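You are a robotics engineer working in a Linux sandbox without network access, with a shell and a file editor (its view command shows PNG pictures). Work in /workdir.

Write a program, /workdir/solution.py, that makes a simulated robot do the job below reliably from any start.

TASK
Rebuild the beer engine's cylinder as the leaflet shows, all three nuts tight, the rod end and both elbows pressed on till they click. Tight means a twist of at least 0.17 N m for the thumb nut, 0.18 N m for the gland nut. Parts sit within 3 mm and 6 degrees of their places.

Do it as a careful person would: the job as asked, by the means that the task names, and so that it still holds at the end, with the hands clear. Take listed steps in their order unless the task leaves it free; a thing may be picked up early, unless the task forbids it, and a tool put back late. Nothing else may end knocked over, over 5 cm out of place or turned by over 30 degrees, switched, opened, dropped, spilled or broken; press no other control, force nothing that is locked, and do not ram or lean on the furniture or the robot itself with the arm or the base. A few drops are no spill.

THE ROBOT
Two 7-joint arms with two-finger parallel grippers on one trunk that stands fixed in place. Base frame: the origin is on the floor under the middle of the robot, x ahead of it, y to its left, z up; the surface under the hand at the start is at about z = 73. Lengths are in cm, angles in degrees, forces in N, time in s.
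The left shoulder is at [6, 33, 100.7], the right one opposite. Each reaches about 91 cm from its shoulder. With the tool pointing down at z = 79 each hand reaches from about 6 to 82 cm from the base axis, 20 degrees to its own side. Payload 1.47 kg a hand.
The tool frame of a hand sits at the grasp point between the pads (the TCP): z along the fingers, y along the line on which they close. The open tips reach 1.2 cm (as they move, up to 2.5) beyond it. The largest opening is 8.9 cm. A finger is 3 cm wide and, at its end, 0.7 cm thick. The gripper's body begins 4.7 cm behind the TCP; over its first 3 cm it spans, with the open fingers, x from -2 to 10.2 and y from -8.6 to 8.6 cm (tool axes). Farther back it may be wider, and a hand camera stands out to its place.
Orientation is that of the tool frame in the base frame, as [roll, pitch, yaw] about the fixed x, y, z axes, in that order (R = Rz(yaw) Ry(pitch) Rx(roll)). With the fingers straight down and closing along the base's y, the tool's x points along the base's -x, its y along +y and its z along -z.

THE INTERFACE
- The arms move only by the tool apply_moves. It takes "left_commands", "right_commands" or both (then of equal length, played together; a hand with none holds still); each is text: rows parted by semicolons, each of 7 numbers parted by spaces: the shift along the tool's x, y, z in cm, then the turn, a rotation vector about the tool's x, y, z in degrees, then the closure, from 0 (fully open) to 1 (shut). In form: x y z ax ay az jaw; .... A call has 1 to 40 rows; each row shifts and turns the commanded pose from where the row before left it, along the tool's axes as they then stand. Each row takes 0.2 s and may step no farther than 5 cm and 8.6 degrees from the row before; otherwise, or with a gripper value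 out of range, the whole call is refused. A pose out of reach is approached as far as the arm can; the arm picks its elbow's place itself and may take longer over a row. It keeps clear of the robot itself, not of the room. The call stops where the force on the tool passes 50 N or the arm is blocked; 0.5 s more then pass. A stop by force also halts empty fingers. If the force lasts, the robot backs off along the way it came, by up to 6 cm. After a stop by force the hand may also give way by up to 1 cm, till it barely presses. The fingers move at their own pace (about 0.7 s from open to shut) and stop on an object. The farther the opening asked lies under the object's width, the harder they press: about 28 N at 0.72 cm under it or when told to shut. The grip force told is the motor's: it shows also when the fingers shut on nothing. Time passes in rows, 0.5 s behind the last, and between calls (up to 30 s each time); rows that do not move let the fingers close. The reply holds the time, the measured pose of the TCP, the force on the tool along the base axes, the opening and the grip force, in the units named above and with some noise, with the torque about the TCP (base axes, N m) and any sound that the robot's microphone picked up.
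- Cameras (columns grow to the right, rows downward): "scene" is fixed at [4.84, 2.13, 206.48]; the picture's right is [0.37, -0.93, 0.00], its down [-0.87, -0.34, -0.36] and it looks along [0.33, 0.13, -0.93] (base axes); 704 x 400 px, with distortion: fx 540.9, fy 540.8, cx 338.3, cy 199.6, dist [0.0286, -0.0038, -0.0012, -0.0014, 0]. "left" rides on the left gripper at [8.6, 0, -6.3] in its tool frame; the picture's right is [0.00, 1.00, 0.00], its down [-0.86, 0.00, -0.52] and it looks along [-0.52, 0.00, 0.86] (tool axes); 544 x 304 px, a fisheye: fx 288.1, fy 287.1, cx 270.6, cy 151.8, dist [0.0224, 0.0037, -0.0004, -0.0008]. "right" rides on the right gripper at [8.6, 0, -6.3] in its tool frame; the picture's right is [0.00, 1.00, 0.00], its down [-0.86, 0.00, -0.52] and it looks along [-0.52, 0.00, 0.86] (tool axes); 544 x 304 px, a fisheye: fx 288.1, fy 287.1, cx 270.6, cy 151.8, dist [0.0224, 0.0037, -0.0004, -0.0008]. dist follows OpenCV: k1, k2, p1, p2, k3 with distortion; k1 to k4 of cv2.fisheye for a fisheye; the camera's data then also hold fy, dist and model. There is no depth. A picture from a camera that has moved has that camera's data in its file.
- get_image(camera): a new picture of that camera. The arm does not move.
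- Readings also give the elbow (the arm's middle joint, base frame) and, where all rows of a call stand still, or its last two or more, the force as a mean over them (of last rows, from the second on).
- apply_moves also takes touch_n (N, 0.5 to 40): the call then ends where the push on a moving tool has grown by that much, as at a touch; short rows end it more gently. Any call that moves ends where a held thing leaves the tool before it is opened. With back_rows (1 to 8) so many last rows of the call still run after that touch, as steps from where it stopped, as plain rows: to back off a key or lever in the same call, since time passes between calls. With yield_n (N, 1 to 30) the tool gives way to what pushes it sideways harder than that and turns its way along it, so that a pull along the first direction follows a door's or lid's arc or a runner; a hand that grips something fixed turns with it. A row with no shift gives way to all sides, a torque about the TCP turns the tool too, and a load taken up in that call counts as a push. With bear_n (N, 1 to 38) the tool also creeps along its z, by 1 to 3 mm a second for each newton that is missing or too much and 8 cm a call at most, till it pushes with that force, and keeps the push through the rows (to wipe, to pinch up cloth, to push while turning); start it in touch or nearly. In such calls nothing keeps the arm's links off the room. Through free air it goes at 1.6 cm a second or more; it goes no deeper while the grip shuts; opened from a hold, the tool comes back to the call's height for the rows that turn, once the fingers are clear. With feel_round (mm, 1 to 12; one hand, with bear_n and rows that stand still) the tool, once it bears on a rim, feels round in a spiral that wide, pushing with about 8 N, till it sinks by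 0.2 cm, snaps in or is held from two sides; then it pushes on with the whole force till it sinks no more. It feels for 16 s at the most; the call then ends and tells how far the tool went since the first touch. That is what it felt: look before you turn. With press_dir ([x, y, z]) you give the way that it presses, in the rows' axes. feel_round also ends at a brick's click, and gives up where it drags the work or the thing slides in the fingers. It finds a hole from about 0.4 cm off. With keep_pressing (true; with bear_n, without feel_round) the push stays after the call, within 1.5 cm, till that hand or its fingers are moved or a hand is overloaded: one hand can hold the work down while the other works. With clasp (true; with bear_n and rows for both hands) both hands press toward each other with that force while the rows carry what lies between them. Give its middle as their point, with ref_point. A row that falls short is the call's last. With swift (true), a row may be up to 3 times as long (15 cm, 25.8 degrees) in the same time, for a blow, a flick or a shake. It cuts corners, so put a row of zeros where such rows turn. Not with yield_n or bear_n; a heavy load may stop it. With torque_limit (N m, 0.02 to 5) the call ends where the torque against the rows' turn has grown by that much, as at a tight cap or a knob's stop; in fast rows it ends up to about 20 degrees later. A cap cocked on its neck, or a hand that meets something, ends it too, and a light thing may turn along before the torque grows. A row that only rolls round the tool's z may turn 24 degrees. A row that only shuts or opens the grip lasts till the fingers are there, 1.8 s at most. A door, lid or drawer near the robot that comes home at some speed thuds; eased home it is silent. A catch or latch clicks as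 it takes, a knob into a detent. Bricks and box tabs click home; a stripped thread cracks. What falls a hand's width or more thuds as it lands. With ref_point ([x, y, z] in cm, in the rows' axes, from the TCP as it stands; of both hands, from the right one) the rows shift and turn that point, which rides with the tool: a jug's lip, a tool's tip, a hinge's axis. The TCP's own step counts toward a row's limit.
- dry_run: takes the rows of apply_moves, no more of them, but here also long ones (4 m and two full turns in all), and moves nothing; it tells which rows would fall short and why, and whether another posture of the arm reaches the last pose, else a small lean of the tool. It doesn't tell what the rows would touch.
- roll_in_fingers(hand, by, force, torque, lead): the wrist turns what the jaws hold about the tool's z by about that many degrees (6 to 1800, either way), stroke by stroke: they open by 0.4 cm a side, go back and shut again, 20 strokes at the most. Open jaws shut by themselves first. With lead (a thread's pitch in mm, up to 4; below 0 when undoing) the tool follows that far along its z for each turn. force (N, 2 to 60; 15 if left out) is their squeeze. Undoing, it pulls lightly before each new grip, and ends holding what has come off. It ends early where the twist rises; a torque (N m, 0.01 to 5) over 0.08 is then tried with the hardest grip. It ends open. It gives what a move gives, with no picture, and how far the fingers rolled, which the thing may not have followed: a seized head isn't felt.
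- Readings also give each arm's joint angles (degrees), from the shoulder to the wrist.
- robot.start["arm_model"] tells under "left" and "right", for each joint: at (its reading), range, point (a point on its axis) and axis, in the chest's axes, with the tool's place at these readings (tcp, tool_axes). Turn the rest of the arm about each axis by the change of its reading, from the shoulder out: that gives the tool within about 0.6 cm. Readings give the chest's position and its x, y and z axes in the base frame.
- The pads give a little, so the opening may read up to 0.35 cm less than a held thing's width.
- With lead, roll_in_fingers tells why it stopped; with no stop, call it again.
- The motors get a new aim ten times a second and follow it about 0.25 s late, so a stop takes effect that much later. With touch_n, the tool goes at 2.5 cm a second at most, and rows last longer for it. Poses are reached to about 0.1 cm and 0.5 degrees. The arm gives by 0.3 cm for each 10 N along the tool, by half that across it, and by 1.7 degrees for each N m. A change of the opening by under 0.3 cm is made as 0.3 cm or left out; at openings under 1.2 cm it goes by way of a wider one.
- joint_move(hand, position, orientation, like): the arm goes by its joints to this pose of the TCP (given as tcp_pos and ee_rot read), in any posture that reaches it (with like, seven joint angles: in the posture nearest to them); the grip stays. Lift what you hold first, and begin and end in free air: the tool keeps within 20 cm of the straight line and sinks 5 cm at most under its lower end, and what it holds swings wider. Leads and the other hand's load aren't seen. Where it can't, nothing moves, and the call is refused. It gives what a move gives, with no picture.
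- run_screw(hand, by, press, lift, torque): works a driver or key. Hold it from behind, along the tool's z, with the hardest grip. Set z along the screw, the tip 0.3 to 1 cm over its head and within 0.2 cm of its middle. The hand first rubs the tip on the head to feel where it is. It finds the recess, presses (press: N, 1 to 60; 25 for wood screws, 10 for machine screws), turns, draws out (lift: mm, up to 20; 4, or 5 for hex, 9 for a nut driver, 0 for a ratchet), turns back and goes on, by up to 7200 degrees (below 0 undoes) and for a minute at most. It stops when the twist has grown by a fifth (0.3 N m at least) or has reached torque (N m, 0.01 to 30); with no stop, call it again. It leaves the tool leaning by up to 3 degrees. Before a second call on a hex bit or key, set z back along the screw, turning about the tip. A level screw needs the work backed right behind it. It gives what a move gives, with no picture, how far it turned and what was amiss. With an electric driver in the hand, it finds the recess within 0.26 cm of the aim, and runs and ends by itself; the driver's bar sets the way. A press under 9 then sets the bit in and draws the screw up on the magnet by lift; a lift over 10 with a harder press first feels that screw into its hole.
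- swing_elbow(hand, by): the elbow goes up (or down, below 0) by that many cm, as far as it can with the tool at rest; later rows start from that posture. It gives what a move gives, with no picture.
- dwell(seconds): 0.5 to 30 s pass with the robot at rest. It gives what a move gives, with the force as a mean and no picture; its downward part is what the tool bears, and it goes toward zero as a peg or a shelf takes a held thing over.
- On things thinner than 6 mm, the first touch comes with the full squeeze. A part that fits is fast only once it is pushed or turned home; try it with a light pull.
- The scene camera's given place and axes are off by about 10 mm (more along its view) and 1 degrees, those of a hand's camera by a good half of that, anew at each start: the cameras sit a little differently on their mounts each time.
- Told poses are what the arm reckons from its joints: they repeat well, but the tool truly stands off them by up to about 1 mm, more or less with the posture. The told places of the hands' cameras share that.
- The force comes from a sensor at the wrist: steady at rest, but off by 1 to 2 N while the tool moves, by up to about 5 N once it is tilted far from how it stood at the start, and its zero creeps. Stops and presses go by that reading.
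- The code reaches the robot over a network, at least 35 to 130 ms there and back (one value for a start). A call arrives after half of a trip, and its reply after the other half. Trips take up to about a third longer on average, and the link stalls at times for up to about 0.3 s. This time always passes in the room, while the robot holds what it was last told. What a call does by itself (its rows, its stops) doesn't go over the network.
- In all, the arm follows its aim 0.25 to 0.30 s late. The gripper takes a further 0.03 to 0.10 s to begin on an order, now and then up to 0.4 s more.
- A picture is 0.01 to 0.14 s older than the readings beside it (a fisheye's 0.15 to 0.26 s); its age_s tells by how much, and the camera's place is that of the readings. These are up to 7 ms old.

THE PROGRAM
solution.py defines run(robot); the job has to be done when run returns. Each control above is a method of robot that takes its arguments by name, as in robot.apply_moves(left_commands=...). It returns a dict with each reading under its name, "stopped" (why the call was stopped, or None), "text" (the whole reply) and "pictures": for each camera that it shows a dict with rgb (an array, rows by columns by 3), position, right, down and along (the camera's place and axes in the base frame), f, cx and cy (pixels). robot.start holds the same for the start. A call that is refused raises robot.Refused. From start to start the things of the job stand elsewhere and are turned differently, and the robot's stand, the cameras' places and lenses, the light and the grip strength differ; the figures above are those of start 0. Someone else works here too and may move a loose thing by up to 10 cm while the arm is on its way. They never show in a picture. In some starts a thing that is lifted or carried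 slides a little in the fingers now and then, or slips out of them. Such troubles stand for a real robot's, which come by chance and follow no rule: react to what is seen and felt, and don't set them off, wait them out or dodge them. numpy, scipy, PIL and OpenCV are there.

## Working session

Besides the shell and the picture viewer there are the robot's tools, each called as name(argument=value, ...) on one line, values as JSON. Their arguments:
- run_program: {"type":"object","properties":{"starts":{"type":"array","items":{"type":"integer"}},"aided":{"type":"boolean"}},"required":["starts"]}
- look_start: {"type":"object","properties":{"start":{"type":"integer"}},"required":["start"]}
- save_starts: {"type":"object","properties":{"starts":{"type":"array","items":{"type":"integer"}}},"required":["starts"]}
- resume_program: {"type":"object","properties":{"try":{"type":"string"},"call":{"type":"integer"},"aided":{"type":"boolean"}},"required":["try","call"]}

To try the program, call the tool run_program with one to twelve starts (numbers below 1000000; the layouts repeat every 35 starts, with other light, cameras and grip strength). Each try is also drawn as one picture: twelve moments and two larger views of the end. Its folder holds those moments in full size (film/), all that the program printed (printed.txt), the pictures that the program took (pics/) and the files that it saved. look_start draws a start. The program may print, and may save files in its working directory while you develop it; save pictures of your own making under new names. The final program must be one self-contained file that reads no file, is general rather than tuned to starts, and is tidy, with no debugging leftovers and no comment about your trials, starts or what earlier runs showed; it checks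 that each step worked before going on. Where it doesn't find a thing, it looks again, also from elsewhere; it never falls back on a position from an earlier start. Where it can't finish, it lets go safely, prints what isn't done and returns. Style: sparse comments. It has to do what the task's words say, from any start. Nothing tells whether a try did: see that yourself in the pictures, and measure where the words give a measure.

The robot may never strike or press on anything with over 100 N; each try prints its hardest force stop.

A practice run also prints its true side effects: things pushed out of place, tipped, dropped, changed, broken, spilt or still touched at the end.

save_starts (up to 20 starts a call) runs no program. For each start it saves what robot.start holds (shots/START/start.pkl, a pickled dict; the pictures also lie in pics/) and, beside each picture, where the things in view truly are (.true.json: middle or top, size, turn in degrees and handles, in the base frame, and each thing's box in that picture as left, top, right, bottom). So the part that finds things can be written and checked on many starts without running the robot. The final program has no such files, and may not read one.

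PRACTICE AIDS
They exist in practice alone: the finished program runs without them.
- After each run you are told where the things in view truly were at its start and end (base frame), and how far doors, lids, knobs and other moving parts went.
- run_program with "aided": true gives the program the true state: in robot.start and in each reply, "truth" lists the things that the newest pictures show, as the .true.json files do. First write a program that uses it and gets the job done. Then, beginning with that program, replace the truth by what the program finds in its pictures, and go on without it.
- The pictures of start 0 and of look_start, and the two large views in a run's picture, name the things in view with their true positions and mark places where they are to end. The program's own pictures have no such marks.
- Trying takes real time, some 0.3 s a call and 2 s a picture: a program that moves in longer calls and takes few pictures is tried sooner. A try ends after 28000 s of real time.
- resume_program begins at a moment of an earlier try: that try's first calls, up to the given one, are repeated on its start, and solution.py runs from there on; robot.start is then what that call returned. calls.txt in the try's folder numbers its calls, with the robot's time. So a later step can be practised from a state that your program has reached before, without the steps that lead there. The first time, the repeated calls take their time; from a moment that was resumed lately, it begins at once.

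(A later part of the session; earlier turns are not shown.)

```bash
cd /workdir && cat src/a_geom.py src/b_shot.py src/c_models.py
```

```text
"""Rebuilds the beer engine's cylinder. Lengths in cm, angles in degrees, base frame."""
import math
from itertools import product

import cv2
import numpy as np
from scipy.spatial.distance import cdist
from scipy.spatial.transform import Rotation

HANDS = ("left", "right")
UP = np.array([0.0, 0.0, 1.0])
DOWN = np.diag([-1.0, 1.0, -1.0])
WIDEST = 8.88
CAMERA = np.array([8.6, 0.0, -6.3])


class Trouble(Exception):
    """A step did not work."""


# ---------------------------------------------------------------- frames

def turn(v):
    return cv2.Rodrigues(np.radians(np.asarray(v, float)))[0]


def turn_of(R):
    return Rotation.from_matrix(R).as_rotvec(degrees=True)


def frame(p=(0, 0, 0), R=None):
    T = np.eye(4)
    T[:3, 3] = p
    if R is not None:
        T[:3, :3] = R
    return T


def shift(x=0.0, y=0.0, z=0.0):
    return frame((x, y, z))


def spin(x=0.0, y=0.0, z=0.0):
    return frame(R=turn((x, y, z)))


def inv(T):
    return frame(-T[:3, :3].T @ T[:3, 3], T[:3, :3].T)


def carry(T, P):
    return np.asarray(P, float) @ T[:3, :3].T + T[:3, 3]


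def carry_all(poses, p):
    return poses[:, :3, :3] @ np.asarray(p, float) + poses[:, :3, 3]


def nudged(T, d):
    """T shifted by d[:3] and turned about its own origin by d[3:6], both in the outer axes."""
    return frame(T[:3, 3] + d[:3], turn(d[3:6]) @ T[:3, :3])


def unit(v):
    v = np.asarray(v, float)
    return v / (np.linalg.norm(v, axis=-1, keepdims=True) + 1e-12)


def norm(v):
    return float(np.linalg.norm(v))


def wrap(a):
    return (a + 180.0) % 360.0 - 180.0


def heading(v):
    return math.degrees(math.atan2(v[1], v[0]))


def between(a, b):
    return math.degrees(math.acos(np.clip(unit(a) @ unit(b), -1, 1)))


def swing(a, b):
    """The shortest turn that takes direction a to direction b."""
    axis = np.cross(a, b)
    if norm(axis) < 1e-9:
        axis = np.cross(a, (0.3, 0.5, 0.8))
    return turn(unit(axis) * between(a, b))


def apart(A, B):
    return norm(A[:2, 3] - B[:2, 3])


# ---------------------------------------------------------------- solids

class Lathe:
    """A solid of revolution about its z; outline and bore are lists of (z, radius)."""

    def __init__(self, outline, bore=None, at=None, rims=None):
        self.outline = np.array(outline, float)
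        self.bore = None if bore is None else np.array(bore, float)
        self.at = np.eye(4) if at is None else at
        self.back = inv(self.at)
        mouths = [] if bore is None else [bore[0], bore[-1]]
        self.rims = list(outline) + mouths if rims is None else rims

    def depth(self, P):
        """Roughly the distance of the points from the solid; below zero inside it."""
        x, y, z = np.moveaxis(carry(self.back, P), -1, 0)
        r = np.hypot(x, y)
        side = r - np.interp(z, *self.outline.T)
        if self.bore is not None:
            side = np.maximum(side, np.interp(z, *self.bore.T) - r)
        ends = np.maximum(self.outline[0, 0] - z, z - self.outline[-1, 0])
        return np.where((side > 0) & (ends > 0), np.hypot(side, ends), np.maximum(side, ends))

    def edges(self, eye, step):
        ex, ey, ez = carry(self.back, eye)
        P, T = [], []
        for z, r in self.rims:
            a = np.linspace(0, 2 * np.pi, max(16, int(6.3 * r / step)), endpoint=False)
            c, s = np.cos(a), np.sin(a)
            P.append(np.stack([r * c, r * s, z + 0 * a], 1))
            T.append(np.stack([-s, c, 0 * a], 1))
        for (z0, r0), (z1, r1) in zip(self.outline, self.outline[1:]):
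            if z1 - z0 < 0.05:
                continue
            k = (r0 + (r1 - r0) / (z1 - z0) * (ez - z0)) / (math.hypot(ex, ey) + 1e-9)
            if abs(k) >= 1:
                continue
            n = max(1, int((z1 - z0) / step))
            t = (np.arange(n)[:, None] + 0.5) / n
            for a in math.atan2(ey, ex) + math.acos(k) * np.array([1, -1]):
                p0 = np.array([r0 * math.cos(a), r0 * math.sin(a), z0])
                p1 = np.array([r1 * math.cos(a), r1 * math.sin(a), z1])
                P.append(p0 + t * (p1 - p0))
                T.append(np.tile(unit(p1 - p0), (n, 1)))
        if not P:
            return np.zeros((0, 3)), np.zeros((0, 3))
        return carry(self.at, np.vstack(P)), np.vstack(T) @ self.at[:3, :3].T


class Box:
    def __init__(self, low, high):
        self.low, self.high = np.array(low, float), np.array(high, float)

    def depth(self, P):
        d = np.maximum(self.low - P, P - self.high)
        return np.linalg.norm(np.maximum(d, 0), axis=-1) + np.minimum(d.max(-1), 0)

    def edges(self, eye, step):
        P, T = [], []
        for i in range(3):
            j, k = (i + 1) % 3, (i + 2) % 3
            n = max(1, int((self.high[i] - self.low[i]) / step))
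            for a in (self.low[j], self.high[j]):
                for b in (self.low[k], self.high[k]):
                    p = np.empty((n, 3))
                    p[:, i] = self.low[i] + (np.arange(n) + 0.5) / n * (self.high[i] - self.low[i])
                    p[:, j], p[:, k] = a, b
                    P.append(p)
                    T.append(np.tile(np.eye(3)[i], (n, 1)))
        return np.vstack(P), np.vstack(T)


class Mouth:
    """The round edge of a hole in a face whose normal is z."""

    def __init__(self, x, y, z, r):
        self.ring = Lathe([(z, r), (z, r)], at=shift(x, y), rims=[(z, r)])

    def depth(self, P):
        return np.full(P.shape[:-1], 1e3)

    def edges(self, eye, step):
        return self.ring.edges(eye, step / 2)


class Wire:
    """A straight edge by itself."""

    def __init__(self, a, b):
        self.a, self.b = np.array(a, float), np.array(b, float)

    def edges(self, eye, step):
        n = max(1, int(norm(self.b - self.a) / step))
        return self.a + (np.arange(n)[:, None] + 0.5) / n * (self.b - self.a), np.tile(unit(self.b - self.a), (n, 1))


def depth_in(solids, P):
    return np.min([s.depth(P) for s in solids], axis=0)


RAY_STEPS = np.cumsum(np.linspace(0.06, 0.6, 26))


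def hidden(solids, P, eye):
    along = unit(eye - P)[:, None] * RAY_STEPS[:, None]
    return depth_in(solids, P[:, None] + along).min(1) < -0.015


# ---------------------------------------------------------------- pictures

class Shot:
    """A picture, with the told place of its camera and of the tool that carries it."""

    def __init__(self, picture, mount, tool=None, opening=WIDEST):
        self.rgb = np.ascontiguousarray(picture["rgb"])
        self.smooth = cv2.GaussianBlur(self.rgb.astype(np.float32), (0, 0), 0.6)
        axes = np.stack([picture[k] for k in ("right", "down", "along")], 1)
        u, _, v = np.linalg.svd(axes)
        self.told = frame(picture["position"], u @ v)
        self.mount, self.tool, self.opening = mount, tool, opening
        self.focal = np.array([picture["f"], picture.get("fy", picture["f"])])
        self.centre = np.array([picture["cx"], picture["cy"]])
        self.dist = np.array(picture.get("dist", [0] * 5), float)
        self.fisheye = picture.get("model") == "fisheye"
        self.size = np.array(self.rgb.shape[1::-1])
        self.blind = np.zeros(self.rgb.shape[:2], np.uint8)
        if tool is not None:
            self.mask_fingers()

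    def place(self, mount=None):
        m = self.mount if mount is None else mount
        return self.told @ frame(m[:3], turn(m[3:]))

    def lens(self, Q):
        x, y, z = np.moveaxis(Q, -1, 0)
        k = self.dist
        if self.fisheye:
            r = np.hypot(x, y) + 1e-12
            t = np.arctan2(r, z)
            s = t * (1 + t * t * (k[0] + t * t * (k[1] + t * t * (k[2] + t * t * k[3])))) / r
            s = np.where(t < 1.45, s, 9 / r)
            return self.centre + self.focal * np.stack([x * s, y * s], -1)
        z = np.maximum(z, 0.8 * np.hypot(x, y) + 1e-9)
        x, y = x / z, y / z
        q = x * x + y * y
        s = 1 + q * (k[0] + q * (k[1] + q * k[4]))
        return self.centre + self.focal * np.stack([x * s + 2 * k[2] * x * y + k[3] * (q + 2 * x * x),
                                                    y * s + k[2] * (q + 2 * y * y) + 2 * k[3] * x * y], -1)

    def pixel(self, P):
        return self.lens(carry(inv(self.place()), P))

    def ray(self, uv):
        uv = np.asarray(uv, float)
        K = np.array([[self.focal[0], 0, self.centre[0]], [0, self.focal[1], self.centre[1]], [0, 0, 1]])
        undo = cv2.fisheye.undistortPoints if self.fisheye else cv2.undistortPoints
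        n = undo(uv.reshape(-1, 1, 2), K, self.dist).reshape(-1, 2)
        return unit(np.c_[n, np.ones(len(n))] @ self.place()[:3, :3].T).reshape(uv.shape[:-1] + (3,))

    def at_height(self, uv, z):
        eye, d = self.place()[:3, 3], self.ray(uv)
        return eye + d * (z - eye[2]) / np.minimum(d[..., 2:], -1e-3)

    def mask_fingers(self):
        self.blind[:] = 0
        for corners in finger_hulls(self.opening):
            t = np.linspace(0, 1, 5)[:, None, None, None]
            dense = (corners[:, None] * t + corners[None] * (1 - t)).reshape(-1, 3)
            uv = self.pixel(carry(self.tool, dense))
            cv2.fillConvexPoly(self.blind, cv2.convexHull(np.round(uv).astype(np.int32)), 1)
        grow = 5 if self.mount.any() else 45
        self.blind = cv2.dilate(self.blind, np.ones((grow, grow), np.uint8))

    def mask_sheet(self, pose, low, high):
        """Leaves out what an upright rectangle (in the yz plane of pose) covers."""
        Y, Z = np.meshgrid(np.linspace(low[0], high[0], 16), np.linspace(low[1], high[1], 12))
        uv = self.pixel(carry(pose, np.stack([0 * Y, Y, Z], -1)))
        for quad in np.stack([uv[:-1, :-1], uv[1:, :-1], uv[1:, 1:], uv[:-1, 1:]], 2).reshape(-1, 4, 2):
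            if np.ptp(quad, axis=0).max() < 200:
                cv2.fillConvexPoly(self.blind, np.round(quad).astype(np.int32), 1)

    def sees(self, uv, border=2):
        inside = ((uv >= border) & (uv <= self.size - 1 - border)).all(-1)
        u, v = np.moveaxis(np.clip(np.round(uv), 0, self.size - 1).astype(int), -1, 0)
        return inside & (self.blind[v, u] == 0)


def sample(image, uv):
    flat = uv.reshape(len(uv), -1, 2).astype(np.float32)
    out = cv2.remap(image, flat[..., 0], flat[..., 1], cv2.INTER_LINEAR, borderMode=cv2.BORDER_REPLICATE)
    return out.reshape(uv.shape[:-1] + image.shape[2:])


def tip_reach(opening):
    """How far the finger tips stand beyond the TCP."""
    return math.sqrt(5.5 ** 2 - (opening / 2 - 0.9) ** 2) - 2.99


def finger_hulls(opening):
    tip, half = tip_reach(opening), opening / 2
    pad = [(x, half + y, tip - z) for x in (-1.6, 1.6) for y, z in ((0, 0), (0.75, 0), (0, 4.0), (1.35, 4.0))]
    link = [(x, half + y, tip - z) for x in (-1.6, 1.6) for y, z in ((0.2, 3.6), (1.8, 3.6), (-1, 7), (3.6, 6.5))]
    return [np.array(h) * (1, side, 1) for h in (pad, link) for side in (-1, 1)]


# ---------------------------------------------------------------- fitting models to edges

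class Sight:
    """A body in a shot. relative(x) gives the body's pose in the camera's axes for parameters x."""

    def __init__(self, shot, solids, relative, screens=(), clear=False, masked=True):
        self.shot, self.image, self.solids, self.relative = shot, shot.smooth, solids, relative
        self.screens, self.clear, self.masked = screens, clear, masked

    def outline(self, x):
        shot, T = self.shot, self.relative(x)
        eye = inv(T)[:3, 3]
        step = max(0.08, 3.0 * norm(eye) / shot.focal[0])
        parts = [s.edges(eye, step) for s in self.solids]
        P, tangent = np.vstack([p for p, _ in parts]), np.vstack([t for _, t in parts])
        uv = shot.lens(carry(T, P))
        keep = shot.sees(uv, 3) if self.masked else ((uv > 3) & (uv < shot.size - 4)).all(1)
        P, tangent, uv = P[keep], tangent[keep], uv[keep]
        keep = np.ones(len(P), bool)
        if len(P) and not self.clear:
            keep &= ~hidden(self.solids, P, eye)
        for solids, pose in self.screens if len(P) else ():
            to_screen = inv(pose) @ shot.place()
            keep &= ~hidden(solids, carry(to_screen @ T, P), to_screen[:3, 3])
        self.P, tangent, self.uv = P[keep], tangent[keep], uv[keep]
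        self.along = unit(shot.lens(carry(T, self.P + 0.01 * tangent)) - self.uv)
        self.normal = self.along[:, ::-1] * (1, -1)

    def profiles(self, reach):
        """The strength of the colour step at half-pixel offsets across each outline point."""
        offsets = np.arange(-reach - 1, reach + 1.01, 0.5)
        line = self.uv[:, None] + offsets[:, None] * self.normal[:, None]
        colour = sum(sample(self.image, line + k * self.along[:, None]) for k in (-1, 0, 1)) / 3
        step = np.linalg.norm(colour[:, 2:] - colour[:, :-2], axis=2)
        return offsets[1:-1], step, step / (colour[:, 1:-1].mean(2) + 40)

    def match(self, x, reach):
        self.outline(x)
        if not len(self.P):
            self.target, self.weight = self.uv, np.zeros(0)
            return
        offsets, step, contrast = self.profiles(reach)
        a, b, c = step[:, :-2], step[:, 1:-1], step[:, 2:]
        offsets, contrast = offsets[1:-1], contrast[:, 1:-1]
        merit = ((b >= a) & (b > c)) * np.sqrt(contrast) * np.exp(-0.6 * (offsets / reach) ** 2)
        i, j = np.arange(len(b)), merit.argmax(1)
        a, b, c = a[i, j], b[i, j], c[i, j]
        offset = offsets[j] + 0.25 * np.clip((c - a) / (2 * b - a - c + 1e-6), -1, 1)
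        self.target = self.uv + offset[:, None] * self.normal
        self.weight = (merit[i, j] > 0) * np.clip((contrast[i, j] - 0.025) / 0.08, 0, 1)

    def misses(self, x):
        return ((self.shot.lens(carry(self.relative(x), self.P)) - self.target) * self.normal).sum(1)


class Fit:
    """Gauss-Newton on the edges of several sights, with a Gaussian prior of the given spread."""

    def __init__(self, sights, start, spread, reaches=(5, 4, 3, 2, 2, 1.5), centre=None, matched=False):
        x, spread = np.array(start, float), np.array(spread, float)
        centre = x.copy() if centre is None else np.array(centre, float)
        free = np.flatnonzero(spread > 0)
        stiff = 1 / spread[free] ** 2
        for reach in reaches:
            for s in () if matched else sights:
                s.match(x, reach)
            weight = np.concatenate([s.weight for s in sights])
            miss = np.concatenate([s.misses(x) for s in sights])
            J = np.stack([np.concatenate([s.misses(x + 1e-3 * np.eye(len(x))[k]) for s in sights]) - miss
                          for k in free], 1) * 1e3
            d = np.zeros(len(free))
            for scale in (0.6, 0.4, 0.3, 0.3):
                w = 0.5 * weight / (1 + ((miss + J @ d) / (scale * reach)) ** 2) ** 2
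                H = (J.T * w) @ J + np.diag(stiff)
                d = -np.linalg.solve(H, (J.T * w) @ miss + stiff * (x - centre)[free])
            x[free] += d
        self.x, self.count = x, len(miss)
        self.error = np.zeros(len(x))
        self.error[free] = np.sqrt(np.diag(np.linalg.inv(H)))
        self.shares = [float(np.mean(s.weight * (abs(s.misses(x)) < 0.9))) if len(s.weight) else 0.0 for s in sights]
        self.share = float(np.mean(weight * (abs(miss + J @ d) < 0.9))) if len(miss) else 0.0


# ---------------------------------------------------------------- the things of the job
# The bottom end's frame lies on the bench under the cylinder's axis, with the IN tab toward -x.

BENCH = 73.0
PLATE_TOP, SEAT, TIE_TOP, TIE_APART = 0.6, 3.05, 17.65, 5.0
INLET_X, OUTLET_X = -5.82, -4.6
BARREL_TALL, TOP_THICK, BOSS_TOP, PISTON_TALL = 11.75, 1.3, 4.3, 21.0
STEM, BLOCK_TOP, BLOCK_X = 1.07, 2.2, -19.97


def tube(tall, outer, inner):
    return [Lathe([(0, outer), (tall, outer)], [(0, inner), (tall, inner)])]


def elbow(stem):
    return [Lathe([(0, stem - 0.1), (0.15, stem), (STEM, stem), (STEM + 0.01, 0.89), (3.12, 0.89), (3.29, 0.72)],
                  rims=[(0, stem - 0.1), (STEM + 0.01, 0.89), (3.29, 0.72)]),
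            Lathe([(0.8, 0.47), (1.95, 0.47), (2.38, 0.36)], at=shift(z=2.5) @ spin(y=-90), rims=[(2.38, 0.36)])]


BALL = [(2.9 + 0.73 * math.sin(t), 0.73 * math.cos(t)) for t in (-0.9, -0.45, 0, 0.45, 0.9, 1.35)]
BOTTOM_END = [Box((-8.65, -7.9, 0), (6.3, 7.9, 0.55)), Box((-3.75, -6.27, 0.55), (3.75, 6.27, SEAT)),
              Box((-7.4, -1.6, 0.55), (-3.75, 1.6, SEAT)), Mouth(INLET_X, 0, SEAT, 0.66), Mouth(0, 0, SEAT, 0.52),
              *[Lathe([(SEAT, 0.28), (TIE_TOP, 0.28)], at=shift(y=y)) for y in (-TIE_APART, TIE_APART)]]
BLOCK = [Box((-2.25, -8, 0), (2.25, 8, BLOCK_TOP)), Mouth(0, 0, BLOCK_TOP, 0.65),
         Mouth(0, 6, BLOCK_TOP, 0.5), Mouth(0, -6, BLOCK_TOP, 0.5)]
TOWER = [Lathe([(3.2, 2.9), (15.1, 2.9)]), Box((-3.1, -6.3, 15.1), (3.1, 6.3, 18.3)), Box((-7, -1.5, 15.1), (-3.1, 1.5, 18.7)),
         Lathe([(18.3, 1.7), (20.4, 1.7), (20.41, 0.5), (24.2, 0.5)])]
LEAFLET = [Box((0, -21.15, 0), (0.05, 21.15, 30))]
LEAFLET_LEAN = 28.4
SHAPES = {
    "barrel seal": tube(0.7, 2.94, 2.45),
    "inlet valve": [Lathe([(0, 0.42), (1.35, 0.42), (1.36, 0.95), (1.55, 1.15), (1.65, 1.12), (1.66, 0.71),
                           (2.75, 0.71), (2.86, 0.6)], rims=[(0, 0.42), (1.55, 1.15), (2.8, 0.68)])],
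    "barrel": [Lathe([(0, 2.42), (0.6, 2.42), (0.61, 2.69), (11.08, 2.69), (11.09, 2.42), (BARREL_TALL, 2.42)],
                     [(0, 2.17), (BARREL_TALL, 2.17)],
                     rims=[(0, 2.42), (11.08, 2.69), (BARREL_TALL, 2.42), (BARREL_TALL, 2.17)])],
    "piston": [Lathe([(0, 2.02), (2.65, 2.02), (2.66, 0.5), (20.82, 0.5), (PISTON_TALL, 0.33)])],
    "piston flap": tube(0.8, 1.69, 0.57),
    "top end": [Box((-3.1, -6.3, 0), (3.1, 6.3, TOP_THICK)), Box((-6, -1.5, 0), (-3.1, 1.5, TOP_THICK)),
                Mouth(OUTLET_X, 0, TOP_THICK, 0.5), Mouth(0, TIE_APART, TOP_THICK, 0.35),
                Mouth(0, -TIE_APART, TOP_THICK, 0.35), Mouth(0, 0, BOSS_TOP, 0.97),
                Lathe([(TOP_THICK, 1.28), (BOSS_TOP, 1.28)])],
    "thumb nut": [Lathe([(0, 0.87), (0.4, 0.87), (0.41, 1.23), (1.63, 1.23), (1.78, 1.12)], [(0, 0.32), (1.78, 0.32)],
                        rims=[(0, 0.87), (0.41, 1.23), (1.72, 1.17), (1.78, 0.32)])],
    "rod seal": tube(1.0, 0.88, 0.58),
    "gland nut": [Lathe([(0, 1.68), (1.85, 1.68), (1.98, 1.6)], [(0, 1.3), (1.5, 1.3), (1.51, 0.57), (1.98, 0.57)],
                        rims=[(0, 1.68), (1.92, 1.64), (1.98, 0.57)])],
    "rod end": [Lathe([(0, 0.94), (1.55, 0.94), (1.9, 0.44)] + BALL, [(0, 0.58), (1.2, 0.55), (1.21, -1)],
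                      rims=[(0, 0.94), (1.55, 0.94), (0, 0.6)])],
    "inlet elbow": elbow(0.6),
    "outlet elbow": elbow(0.44),
}


def skin(solids, gap=0.6):
    """Balls (x, y, z, radius) that stand for the solids in checks of clearance."""
    balls = []
    for s in solids:
        if isinstance(s, Box):
            ticks = [np.linspace(a, b, max(2, round((b - a) / gap / 1.3) + 1)) for a, b in zip(s.low, s.high)]
            P = np.stack(np.meshgrid(*ticks), -1).reshape(-1, 3)
            P = P[((P == s.low) | (P == s.high)).any(1)]
            balls.append(np.c_[P, np.zeros(len(P))])
        elif isinstance(s, Lathe):
            z0, z1 = s.outline[[0, -1], 0]
            heights = np.r_[np.linspace(z0, z1, int((z1 - z0) / gap) + 2), s.outline[1:-1, 0]]
            for z in np.unique(heights.round(2)):
                r = np.interp(z, *s.outline.T)
                if r < 0.52 and z0 + r < z < z1 - r:
                    P = np.array([[0, 0, z, r]])
                else:
                    a = np.linspace(0, 2 * np.pi, max(6, int(6.3 * r / gap)), endpoint=False)
                    P = np.stack([r * np.cos(a), r * np.sin(a), z + 0 * a, 0 * a], 1)
                balls.append(np.c_[carry(s.at, P[:, :3]), P[:, 3]])
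    return np.vstack(balls)


class Thing:
    def __init__(self, name, solids=None, pose=None, gap=0.6):
        self.name, self.pose = name, pose
        self.solids = SHAPES[name] if solids is None else solids
        self.skin = skin(self.solids, gap)
        self.middle = (self.skin[:, :3].min(0) + self.skin[:, :3].max(0)) / 2
        spots = np.random.default_rng(0).uniform(self.skin[:, :3].min(0), self.skin[:, :3].max(0), (6000, 3))
        self.core = spots[depth_in(self.solids, spots) < -0.1][:80]
        self.round = name not in ("top end", "inlet elbow", "outlet elbow")
        self.loose = solids is None

    def balls(self, pose=None):
        return np.c_[carry(self.pose if pose is None else pose, self.skin[:, :3]), self.skin[:, 3]]

    def variants(self, pose, step=15):
        """The poses that look the same as this one; of a lying part only the one with its x upward."""
        if not self.round:
            return [pose]
        if abs(pose[2, 2]) < 0.6:
            return [pose @ spin(z=heading(pose[2]))]
        return [pose @ spin(z=yaw) for yaw in range(0, 360, step)]

    @property
    def centre(self):
        return carry(self.pose, self.middle)


# ---------------------------------------------------------------- the hand's own shape

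FINGER_EDGES = [Wire(np.multiply(a, (1, side, 1)), np.multiply(b, (1, side, 1))) for side in (1, -1) for a, b in (
    ((-1.457, 4.44, -0.58), (-1.457, 4.44, 0.82)), ((-1.1, 4.44, 1.08), (1.0, 4.44, 1.08)),
    ((1.345, 4.72, 1.219), (1.345, 5.06, 1.219)), ((1.45, 5.222, 0.12), (1.45, 5.222, 1.02)))]


def slab(P, low, high):
    d = np.maximum(np.array(low) - P, P - np.array(high))
    return np.linalg.norm(np.maximum(d, 0), axis=-1) + np.minimum(d.max(-1), 0)


def rod_depth(P, a, b, radius):
    ab = b - a
    t = np.clip(((P - a) * ab).sum(-1, keepdims=True) / (ab * ab).sum(-1, keepdims=True), 0, 1)
    return np.linalg.norm(P - a - t * ab, axis=-1) - radius


def finger_depth(P, opening):
    P = np.stack([P[..., 0], abs(P[..., 1]), P[..., 2]], -1)
    tip, half = tip_reach(opening), opening / 2
    return np.minimum(slab(P, (-1.6, half, tip - 1.4), (1.6, half + 0.7, tip)),
                      slab(P, (-1.6, half, tip - 4), (1.6, half + 1.3, tip - 1.2)))


def body_depth(P, opening):
    """Distance of points in the tool's axes from all of the hand behind the finger pads."""
    x, y, z = P[..., 0], abs(P[..., 1]), P[..., 2]
    P = np.stack([x, y, z], -1)
    tip, half = tip_reach(opening), opening / 2
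    knuckle = 5.2 + 0.385 * opening
    links = np.maximum(slab(P, (-1.5, min(half + 0.2, 1.4), -8.5), (1.5, knuckle, tip - 3.8)),
                       0.62 * (y - half - 1.8) + 0.78 * (z - tip + 3.8))
    thick = np.interp(z, (-15, -4.7), (3.75, 2.3))
    body = slab(np.stack([abs(x) - thick, y, z], -1), (-9, -9, -15.5), (0, 5.1, -4.6))
    wrist = np.maximum(np.hypot(x, y) - np.interp(z, (-19, -15), (4.6, 4.0)), np.maximum(z + 15, -29 - z))
    camera = rod_depth(P, np.array([8.7, 0, -7.3]), np.array([9.3, 0, -8.2]), 1.9)
    bracket = rod_depth(P, np.array([3.0, 0, -12.2]), np.array([9, 0, -8.5]), 0.8)
    return np.min([links, body, wrist, camera, bracket, slab(P, (-5.7, -1, -11.7), (0, 1.7, -8))], axis=0)


def hand_corners(opening):
    """Balls at the hand's outermost places, behind the finger pads."""
    balls = [(8.7, 0, -7.3, 1.9), (9.3, 0, -8.2, 1.9), (0, 0, -19, 4.6), (0, 0, -24.7, 4.8)]
    for y in (-1, 1):
        balls += [(-2.3, 5.1 * y, -4.6, 0), (2.3, 5.1 * y, -4.6, 0), (-5.7, 1.7 * y, -8, 0),
                  (0, (4.4 + 0.385 * opening) * y, -5, 0.9)]
    return np.array(balls)
```

```bash
cd /workdir && cat src/d_arm.py src/e_hand.py src/g_cell.py
```

```text
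# ---------------------------------------------------------------- arms

def lean_and_yaw(T):
    """A tool's orientation as a lean away from straight down (rotation vector) after a yaw."""
    lean = swing(-UP, T[:3, 2])
    return turn_of(lean), heading(lean.T @ T[:3, 1]) - 90


def tool_pose(p, yaw, lean=(0, 0, 0)):
    return frame(p, turn(lean) @ turn((0, 0, yaw)) @ DOWN)


def glide(A, B, laps=0, step=4.0, degrees=8.0):
    """Poses from A (left out) to B; laps adds whole turns of yaw to the short way round."""
    (lean_a, yaw_a), (lean_b, yaw_b) = lean_and_yaw(A), lean_and_yaw(B)
    sweep = wrap(yaw_b - yaw_a) + 360 * laps
    arc = math.hypot(sweep, norm(lean_b - lean_a)) + 0.3 * min(abs(sweep), norm(lean_b - lean_a))
    n = max(1, math.ceil(norm(B[:3, 3] - A[:3, 3]) / step), math.ceil(arc / degrees))
    return [tool_pose(A[:3, 3] + t * (B[:3, 3] - A[:3, 3]), yaw_a + t * sweep, lean_a + t * (lean_b - lean_a))
            for t in np.arange(1, n + 1) / n]


class Chain:
    """Kinematics of one arm, for many postures at once."""

    def __init__(self, model, chest):
        self.zero = np.array(model["at"], float)
        self.range = np.array(model["range"], float)
        self.points = carry(chest, model["point"])
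        self.axes = unit(np.array(model["axis"], float) @ chest[:3, :3].T)
        u, _, v = np.linalg.svd(np.array(model["tool_axes"], float).T)
        self.tool = chest @ frame(model["tcp"], u @ v)
        self.cross = np.array([np.cross(np.eye(3), a) for a in self.axes])
        self.shoulder = self.points[0]

    def forward(self, q):
        a = np.radians(q - self.zero)[..., None, None]
        turns = np.eye(3) + np.sin(a) * self.cross + (1 - np.cos(a)) * (self.cross @ self.cross)
        R, t = np.tile(np.eye(3), (len(q), 1, 1)), np.zeros((len(q), 3))
        points, axes = [], []
        for i in range(7):
            points.append(R @ self.points[i] + t)
            axes.append(R @ self.axes[i])
            R = R @ turns[:, i]
            t = points[-1] - R @ self.points[i]
        T = np.tile(np.eye(4), (len(q), 1, 1))
        T[:, :3, :3], T[:, :3, 3] = R @ self.tool[:3, :3], R @ self.tool[:3, 3] + t
        return T, np.stack(points, 1), np.stack(axes, 1)

    def solve(self, goals, rounds=30):
        """Elbow-up postures for the goals, and how far they fall short. The last joint is not limited."""
        goals = np.array(goals).reshape(-1, 4, 4)
        wrist = goals[:, :3, 3] - 24.7 * goals[:, :3, 2] - self.shoulder
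        q = np.tile([0.0, 10.0, 0.0, 100.0, 0.0, 70.0, 0.0], (len(goals), 1))
        sense = self.axes[0][2]
        straight = self.forward(q[:1])[0][0, :3, 3] - self.shoulder
        q[:, 0] = sense * wrap(np.degrees(np.arctan2(wrist[:, 1], wrist[:, 0])) - heading(straight))
        moving = [0, 1, 3, 4, 5]
        for _ in range(rounds):
            T, points, axes = self.forward(q)
            z = T[:, :3, 2]
            miss = np.c_[(goals[:, :3, 3] - T[:, :3, 3]) / 25, goals[:, :3, 2] - z]
            J = np.concatenate([np.cross(axes, T[:, None, :3, 3] - points) / 25, np.cross(axes, z[:, None])], 2)
            J = J[:, moving]
            d = np.degrees(np.linalg.solve(J @ J.transpose(0, 2, 1) + 2e-3 * np.eye(5), J @ miss[..., None]))[..., 0]
            q[:, moving] += d / np.maximum(1, abs(d).max(1, keepdims=True) / 20)
            q = np.clip(q, np.maximum(self.range[:, 0], [-170, -110, 0, 22, -120, -80, 0]), self.range[:, 1])
            if abs(d).max() < 0.05:
                break
        T, _, axes = self.forward(q)
        x, want = T[:, :3, 0], goals[:, :3, 0]
        q[:, 6] = np.degrees(np.arctan2((np.cross(x, want) * axes[:, 6]).sum(1), (x * want).sum(1)))
        short = np.linalg.norm(goals[:, :3, 3] - T[:, :3, 3], axis=1)
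        return q, short + 25 * np.linalg.norm(goals[:, :3, 2] - T[:, :3, 2], axis=1)

    def ease(self, q, short):
        """At least 1 where postures are well inside what the arm can do, below 0 where they are not."""
        room = np.minimum(q - self.range[:, 0], self.range[:, 1] - q)
        return np.min([1 - short / 0.15 + 9 * (short < 0.05), (q[:, 3] - 30) / 14, (q[:, 5] - 6) / 14,
                       (room[:, 6] - 8) / 20, (room[:, [0, 1, 3, 5]].min(1) - 10) / 15,
                       (115 - abs(q[:, 4])) / 20], axis=0)


class Hand:
    """One arm with its gripper and camera."""

    def __init__(self, cell, name, model, chest):
        self.cell, self.name = cell, name
        self.side = 1 if name == "left" else -1
        self.chain = Chain(model, chest)
        self.asked = WIDEST
        self.mount = np.zeros(6)
        self.base = None
        self.held, self.grip, self.clasp = None, None, 0.0
        self.idle_force, self.idle_twist = np.zeros(3), 0.0
        self.aim = self.pose

    def reading(self, what):
        return np.array(self.cell.reply[f"{self.name}_{what}"], float)

    @property
    def pose(self):
        return frame(self.reading("tcp_pos"),
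                     Rotation.from_euler("xyz", self.reading("ee_rot"), degrees=True).as_matrix())

    @property
    def opening(self):
        return float(self.reading("opening"))

    @property
    def force(self):
        return self.reading("mean force" if f"{self.name}_mean force" in self.cell.reply else "wrist_force")

    @property
    def push(self):
        return self.force - self.idle_force

    @property
    def other(self):
        return next(h for h in self.cell.hands if h is not self)

    def shoot(self):
        picture = self.cell.call("get_image", camera=self.name)["pictures"][self.name]
        return Shot(picture, self.mount, self.pose, self.opening)

    # ---- moving

    def row(self, D=np.eye(4), opening=None):
        opening = self.asked if opening is None else opening
        return [*D[:3, 3], *turn_of(D[:3, :3]), float(np.clip(1 - opening / WIDEST, 0, 1))]

    def play(self, rows, **how):
        """Plays rows and keeps an estimate of the commanded pose, which is steadier than the readings."""
        for i in range(0, len(rows), 40):
            text = "; ".join(" ".join(f"{v:.4f}" for v in row) for row in rows[i:i + 40])
            reply = self.cell.call("apply_moves", **{f"{self.name}_commands": text}, **how)
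            for row in rows[i:i + 40]:
                self.aim = self.aim @ frame(row[:3], turn(row[3:6]))
            ended = reply["stopped"] or "out of reach" in reply["text"]
            miss = inv(self.aim) @ self.pose
            share = 1 if ended or "bear_n" in how or norm(miss[:3, 3]) > 0.25 else 0.35
            self.aim = self.aim @ frame(share * miss[:3, 3], turn(share * turn_of(miss[:3, :3])))
            if ended:
                break
        return reply

    def rows(self, poses, start, opening=None):
        """Rows through the poses. The robot rounds shifts to 0.01 cm, so the rest is carried along."""
        rows = []
        for T in poses:
            D = inv(start) @ T
            D[:3, 3] = D[:3, 3].round(2)
            rows.append(self.row(D, opening))
            start = start @ D
        return rows

    def follow(self, poses, still=0, **how):
        return self.play(self.rows(poses, self.aim) + [self.row()] * still, **how)

    def go(self, goal, step=2.0, still=1, **how):
        return self.follow(glide(self.aim, goal, step=step), still, **how)

    def slide(self, by, step=0.5, still=0, **how):
        """Shifts the commanded pose along a straight line given in the base frame."""
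        return self.go(frame(by) @ self.aim, step, still, **how)

    def jaws(self, opening):
        self.asked = float(np.clip(opening, 0, WIDEST))
        return self.play([self.row()])

    def off(self, goal):
        D = inv(self.pose) @ goal
        return norm(D[:3, 3]), norm(turn_of(D[:3, :3]))

    def settle(self, goal, within=0.06):
        for _ in range(3):
            self.go(goal)
            shifted, turned = self.off(goal)
            if shifted < within and turned < 0.6:
                break

    def tare(self):
        self.play([self.row()] * 3)
        self.idle_force, self.idle_twist = self.force, self.reading("moment")[2]

    def relax(self):
        """Takes back the strain of a push."""
        for _ in range(8):
            if norm(self.push) < 3:
                break
            self.slide(self.push * (0.012, 0.012, 0.022), 1.0, still=2)

    def check_hold(self):
        if self.held and (self.opening < self.clasp - 0.3 or self.reading("grasp_force") < 1):
            raise Trouble(f"the {self.held.name} has left the fingers")

    # ---- planning

    def clearance(self, poses, opening, balls, postures=None, load=None, fingers=True):
        """For each pose, how far hand, arm and load (balls in the tool's axes) keep from the balls and the floor."""
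        poses = np.array(poses).reshape(-1, 4, 4)
        corners = hand_corners(opening)
        room = ((poses[:, 2, :3] @ corners[:, :3].T + poses[:, 2, 3:]) - corners[:, 3]).min(1) - self.cell.floor
        for i, T in enumerate(poses):
            P = carry(inv(T), balls[:, :3])
            near = (P[:, 0] ** 2 + P[:, 1] ** 2 < 200) & (P[:, 2] < 6) & (P[:, 2] > -32)
            if near.any():
                d = body_depth(P[near], opening)
                if fingers:
                    d = np.minimum(d, finger_depth(P[near], opening))
                room[i] = min(room[i], (d - balls[near, 3]).min())
            if load is not None:
                near = ((P > load[:, :3].min(0) - 3) & (P < load[:, :3].max(0) + 3)).all(1)
                if near.any():
                    d = cdist(P[near], load[:, :3]) - balls[near, 3:] - load[:, 3]
                    room[i] = min(room[i], d.min() - 0.15)
        tall = balls[balls[:, 2] > BENCH + 8][::2]
        if postures is not None:
            _, points, axes = self.chain.forward(postures)
            for a, b, radius in self.links(poses, points, axes):
                room = np.minimum(room, np.minimum(a[:, 2], b[:, 2]) - radius - BENCH)
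                if len(tall):
                    d = rod_depth(tall[None, :, :3], a[:, None], b[:, None], radius) - tall[:, 3]
                    room = np.minimum(room, d.min(1))
        return np.minimum(room, 3.0)

    @staticmethod
    def links(poses, points, axes):
        wrist, elbow = points[:, 5], points[:, 3]
        return [(carry_all(poses, (0, 0, -24.7)), wrist, 4.8),
                (wrist - 3 * axes[:, 5], wrist + 3 * axes[:, 5], 5.5),
                (wrist, wrist + 0.3 * (elbow - wrist), 7.0),
                (wrist + 0.3 * (elbow - wrist), elbow, 8.5)]

    def bulk(self):
        """Balls round this hand and forearm, for the other hand to keep clear of."""
        T, points, axes = self.chain.forward(self.reading("joint angles")[None])
        balls = [(*carry(T[0], p), 7.5) for p in ((0, 0, -3), (5, 0, -8), (0, 0, -12), (0, 0, -20))]
        for a, b, radius in self.links(T, points, axes):
            balls += [(*(a[0] + t * (b[0] - a[0])), radius) for t in (0, 0.33, 0.67, 1)]
        return np.array(balls)

    def obstacles(self, skip=()):
        return np.vstack([self.cell.balls(list(skip) + [self.held]), self.other.bulk()])

    def load(self):
        if self.held is None:
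            return None
        balls = self.held.balls(self.grip)
        return balls[::1 + len(balls) // 250]

    def passable(self, path, balls, margin):
        poses = [self.aim] + path
        q, short = self.chain.solve(poses)
        roll = np.unwrap(q[:, 6], period=360)
        now = self.reading("joint angles")[6]
        roll += 360 * round((now - roll[0]) / 360)
        roll += (now - roll[0]) * np.linspace(1, 0, len(roll))
        if (abs(roll) > max(168, abs(now) + 1)).any() or (short[1:] > max(0.25, short[0])).any():
            return False
        if (abs(np.diff(q[:, 4])) > 45).any():
            return False
        dense = [T for A, B in zip(poses, poses[1:]) for T in glide(A, B, step=2.1)]
        tips = np.array([T[2, 3] + T[2, 2] * tip_reach(self.opening) - 1.6 * abs(T[2, 0]) for T in dense])
        load = self.load()
        if load is not None:
            tips = np.minimum(tips, [carry(T, load[:, :3])[:, 2].min() for T in dense])
        if (tips - self.cell.floor < min(margin, tips[0] - self.cell.floor, tips[-1] - self.cell.floor) - 0.1).any():
            return False
        if self.clearance(poses[1:], self.opening, balls[:0], q[1:]).min() < margin:
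            return False
        for part in (slice(2, None, 4), slice(None)):
            if len(dense[part]) and self.clearance(dense[part], self.opening, balls, load=load).min() < margin:
                return False
        tall = balls[balls[:, 2] > BENCH + 8]
        return self.clearance(poses[1:], self.opening, tall, q[1:]).min() >= margin

    def routes(self, goal):
        """Chains of way points to the goal, the plainest first."""
        start = self.aim
        yield []

        def raised(T, z, pull=0.0):
            p = T[:3, 3].copy()
            p[2] = max(p[2], z)
            p[:2] += pull * unit(self.chain.shoulder[:2] - p[:2])
            return frame(p, T[:3, :3])

        low = min(start[2, 3], goal[2, 3])
        heights = [z for z in BENCH + np.array([9, 14, 20, 26, 32, 38, 44, 50]) if z > low]
        for z in heights:
            yield [raised(start, z), raised(goal, z)]
        for pull in (8, 16, -8):
            for z in heights[:-1]:
                yield [raised(start, z), raised(goal, z, pull), raised(goal, z)]
                yield [raised(start, z), raised(start, z, pull), raised(goal, z, pull), raised(goal, z)]
                yield [raised(start, z - 6), raised(start, z, pull), raised(goal, z, pull), raised(goal, z - 6)]
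        chance = np.random.default_rng(0)
        for _ in range(150):
            ways = []
            for T in (start, goal):
                z = T[2, 3] + chance.uniform(0, 14)
                lean, yaw = lean_and_yaw(T)
                p = raised(T, z + chance.uniform(0, 14), chance.uniform(-6, 18))[:3, 3]
                p[:2] += chance.normal(0, 6, 2)
                ways.append([raised(T, z), tool_pose(p, yaw + chance.normal(0, 20), lean * chance.uniform(0, 1.1))])
            yield ways[0] + ways[1][::-1]

    def plan(self, goal, skip=(), margin=1.6):
        balls = self.obstacles(skip)
        ends = [self.pose, goal]
        tight = self.clearance(ends, self.opening, balls, self.chain.solve(ends)[0], self.load())
        margin = min(margin, tight.min() - 0.08)
        for ways in self.routes(goal):
            stops = [self.aim] + ways + [goal]
            widest = int(np.argmax([apart(A, B) for A, B in zip(stops, stops[1:])]))
            for laps in (0, 1, -1):
                path = [T for i, (A, B) in enumerate(zip(stops, stops[1:]))
                        if not np.allclose(A, B) or i == widest for T in glide(A, B, laps * (i == widest))]
                if self.passable(path, balls, margin):
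                    return path
        return None

    def travel(self, goal, skip=()):
        """Goes to the goal along a way that keeps clear of everything known."""
        for _ in range(3):
            path = self.plan(goal, skip)
            if path is None:
                break
            reply = self.follow(path, still=2)
            shifted, turned = self.off(goal)
            if reply["stopped"]:
                raise Trouble(f"the {self.name} hand was stopped on its way: {reply['stopped']}")
            if shifted < 0.6 and turned < 2:
                return
        raise Trouble(f"the {self.name} hand finds no way to {goal[:3, 3].round()}")

    def park(self):
        shoulder = self.chain.shoulder
        p = shoulder + (24, 10 * self.side, 0)
        p[2] = BENCH + 37
        if norm(self.pose[:3, 3] - p) > 3:
            self.travel(tool_pose(p, 110 * self.side))

    def viewpoints(self, target, ranges, yaws, pitches, aim=0.0):
        """Poses that show the target, aim degrees from the picture's middle toward the fingers; with their room."""
        ray = turn((0, -31.1 - aim, 0)) @ UP
        keys = [(d, yaw, pitch) for d in ranges for yaw in yaws for pitch in pitches]
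        poses = []
        for d, yaw, pitch in keys:
            R = (tool_pose((0, 0, 0), yaw) @ spin(y=pitch))[:3, :3]
            poses.append(frame(target - R @ (CAMERA + d * ray), R))
        q, short = self.chain.solve(poses)
        ease = self.chain.ease(q, short)
        good = np.flatnonzero(ease > 0.3)
        if not len(good):
            return []
        room = self.clearance([poses[i] for i in good], self.opening, self.obstacles(), q[good], self.load())
        return [(keys[i], poses[i], min(ease[i], 1)) for i, r in zip(good, room) if r > 1.8
                and poses[i][2, 3] - 3.2 > self.cell.floor + 1]


# ---------------------------------------------------------------- the workplace

def calibrate(shots, pose):
    """Fits the mount of a hand's camera together with the bottom end's pose as that hand finds it."""
    def posed(x):
        return nudged(pose, np.r_[x[6:9], 0, 0, x[9]])

    mount = shots[0].mount
    x, told = np.r_[mount, 0, 0, 0, 0], np.zeros(10)
    spread = [0.6, 0.6, 1, 0.6, 0.6, 0.6, 2, 2, 0.04, 3]
    sights = [Sight(s, BOTTOM_END, lambda x, s=s: inv(s.place(x[:6])) @ posed(x)) for s in shots]
    for s in sights:
        alone = level_fit([s.shot], BOTTOM_END, pose, (2, 2, 1, 3), (14, 12, 10, 8, 7, 6, 5, 4, 3, 2, 2, 1.5))
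        s.outline(x)
        s.target = s.shot.pixel(carry(alone.pose, s.P))
        s.weight = np.full(len(s.P), float(alone.share > 0.45 and alone.count > 120))
    x = Fit(sights, x, spread, (6, 4), told, matched=True).x
    sights += [Sight(s, BLOCK, lambda x, s=s: inv(s.place(x[:6])) @ posed(x) @ shift(BLOCK_X)) for s in shots]
    x = Fit(sights, x, spread, (5, 4, 3, 2), told).x
    sights += [Sight(s, FINGER_EDGES, lambda x, s=s: inv(s.place(x[:6])) @ s.tool, clear=True, masked=False)
               for s in shots]
    fit = Fit(sights, x, spread, (5, 4, 3, 2, 2, 1.5, 1.5), told)
    mount[:] = fit.x[:6]
    for s in shots:
        s.mask_fingers()
    fit.pose = posed(fit.x)
    return fit


class Cell:
    def __init__(self, robot):
        self.robot, self.reply = robot, robot.start
        chest = frame(self.reply["chest position"], np.array(self.reply["chest axes"], float).T)
        self.hands = [Hand(self, name, robot.start["arm_model"][name], chest) for name in HANDS]
        self.workers, self.clicks = [], 0
        self.floor = BENCH + 24
        self.plan = self.top = None
        self.base, self.block = Thing("bottom end", BOTTOM_END), Thing("block", BLOCK)
        self.leaflet, self.tower = Thing("leaflet", LEAFLET, gap=1.0), Thing("finished cylinder", TOWER)
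        self.parts = [Thing(name) for name in LOOKS for _ in range(1 + (name in ("barrel seal", "thumb nut")))]
        self.things = [self.base, self.block, self.leaflet] + self.parts + [self.tower]

    def call(self, name, **arguments):
        reply = getattr(self.robot, name)(**arguments)
        if "left_tcp_pos" in reply:
            self.reply = reply
        self.clicks += "click" in reply["text"].partition("heard:")[2].partition("\n")[0]
        return reply

    def balls(self, skip=()):
        return np.vstack([np.zeros((0, 4))] + [t.balls() for t in self.things if t.pose is not None and t not in skip])

    def overview(self):
        return Shot(self.call("get_image", camera="scene")["pictures"]["scene"], np.zeros(6))

    def find_bottom_end(self):
        pictures = self.robot.start["pictures"]
        shots = [Shot(pictures["scene"], np.zeros(6))] + [Shot(pictures[h.name], h.mount, h.pose) for h in self.hands]
        fit = spot_bottom_end(shots)
        if fit.share < 0.5:
            for hand in self.hands:
                hand.park()
            fit = spot_bottom_end([self.overview()] + [hand.shoot() for hand in self.hands])
        if fit.share < 0.4:
            raise Trouble("the bottom end is not to be seen")
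        self.base.pose = frame((*fit.pose[:2, 3], BENCH), fit.pose[:3, :3])

    def look_down(self, hand, target, yaw, pitch=0):
        """A picture of the target from above the tallest things, taken as nearly as asked."""
        yaw = heading(target - hand.chain.shoulder) + hand.side * yaw
        yaws = yaw + np.arange(-45, 46, 15)
        views = hand.viewpoints(target, (30, 33, 36, 40, 44), yaws, np.arange(-10, 51, 10))
        views = [v for v in views if v[1][2, 3] > BENCH + 28]
        views.sort(key=lambda v: v[0][0] / 3 + abs(v[0][1] - yaw) / 12 + abs(v[0][2] - pitch) / 10 - 2 * v[2])
        for _, pose, _ in views[:3]:
            if hand.plan(pose) is not None:
                hand.travel(pose)
                return [hand.shoot()]
        return []

    def survey(self):
        self.find_bottom_end()
        self.workers = [h for h in self.hands if apart(frame(h.chain.shoulder), self.base.pose) < 80]
        shots = []
        for hand in self.workers:
            hand.other.park()
            mine = []
            for yaw, pitch in ((45, 0), (90, 20), (135, 0), (180, 20), (225, 10), (270, 20)):
                mine += self.look_down(hand, self.base.pose[:3, 3] + 4 * UP, yaw, pitch)
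            for x, y, yaw in ((-14, -18, 180), (10, -18, 90), (10, 28, 90), (-14, 28, 180), (-12, 24, 45), (-12, -16, 45)):
                target = carry(self.base.pose, (x, y, 0))
                if self.nearest(target) is hand:
                    mine += self.look_down(hand, target, yaw, 15)
            if len(mine) < 3:
                raise Trouble(f"the {hand.name} hand cannot look at the bench")
            hand.base = self.base.pose = calibrate(mine, self.base.pose).pose
            shots += mine
        self.leaflet.pose = spot_leaflet(shots, self.base.pose).pose
        self.block.pose = level_fit(shots, BLOCK, self.base.pose @ shift(BLOCK_X), (0.5, 0.5, 0.02, 1)).pose
        self.plan = Plan(self.base.pose, (-36, 34), (-42, 58), 0.2)
        self.top = bench_top(shots, self.plan)
        self.identify(self.parts, shots)
        self.seek([part for part in self.parts if part.pose is None])

    def nearest(self, target):
        return min(self.workers, key=lambda h: norm(h.chain.shoulder[:2] - target[:2]))

    def identify(self, parts, shots, near=None):
        """Finds the parts in the shots; those that do not show are left without a pose."""
        allowed = cv2.dilate(self.top, np.ones((11, 11), np.uint8))
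        if near is not None:
            allowed = allowed * (np.linalg.norm(self.plan.P[..., :2] - near[:2], axis=-1) < 16)
        for part in parts:
            part.pose = None
        for part in parts:
            for s in shots:
                s.mask_fingers()
                if part.name != "barrel":
                    s.mask_sheet(self.leaflet.pose, (-21.6, -0.3), (21.6, 30.5))
            others = [t for t in self.things if t is not part and t is not self.leaflet]
            fit = sighting(shots, self.plan, allowed, part, others)
            if fit is not None and fit.merit > (0.2 if part.name == "barrel" else 0.3):
                part.pose = fit.pose
        tall = [p for p in self.parts if p.pose is None and p.name in ("piston", "barrel")]
        self.floor = BENCH + (24 if tall else 5 if any(p.pose is None for p in self.parts) else 0)

    def seek(self, parts):
        """Looks for parts round where they were, then all over the bench."""
        wide = [carry(self.base.pose, (x, y, 0)) for y in (-20, 8, 36) for x in (-14, 12)]
        last = parts[0].centre if len(parts) == 1 and parts[0].pose is not None else None
        for near, targets, yaws in ((last, [last], (60, 150, 240)), (None, wide, (110, 220))):
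            if not parts or targets[0] is None:
                continue
            self.floor = max(self.floor, BENCH + 24 * any(p.name in ("piston", "barrel") for p in parts))
            shots = []
            for target in targets:
                hand = self.nearest(target)
                hand.other.park()
                for yaw in yaws:
                    shots += self.look_down(hand, np.r_[target[:2], BENCH], yaw, 15)
            if shots:
                self.identify(parts, shots, near)
                parts = [p for p in parts if p.pose is None]
        if parts:
            raise Trouble("not found: " + ", ".join(p.name for p in parts))
```

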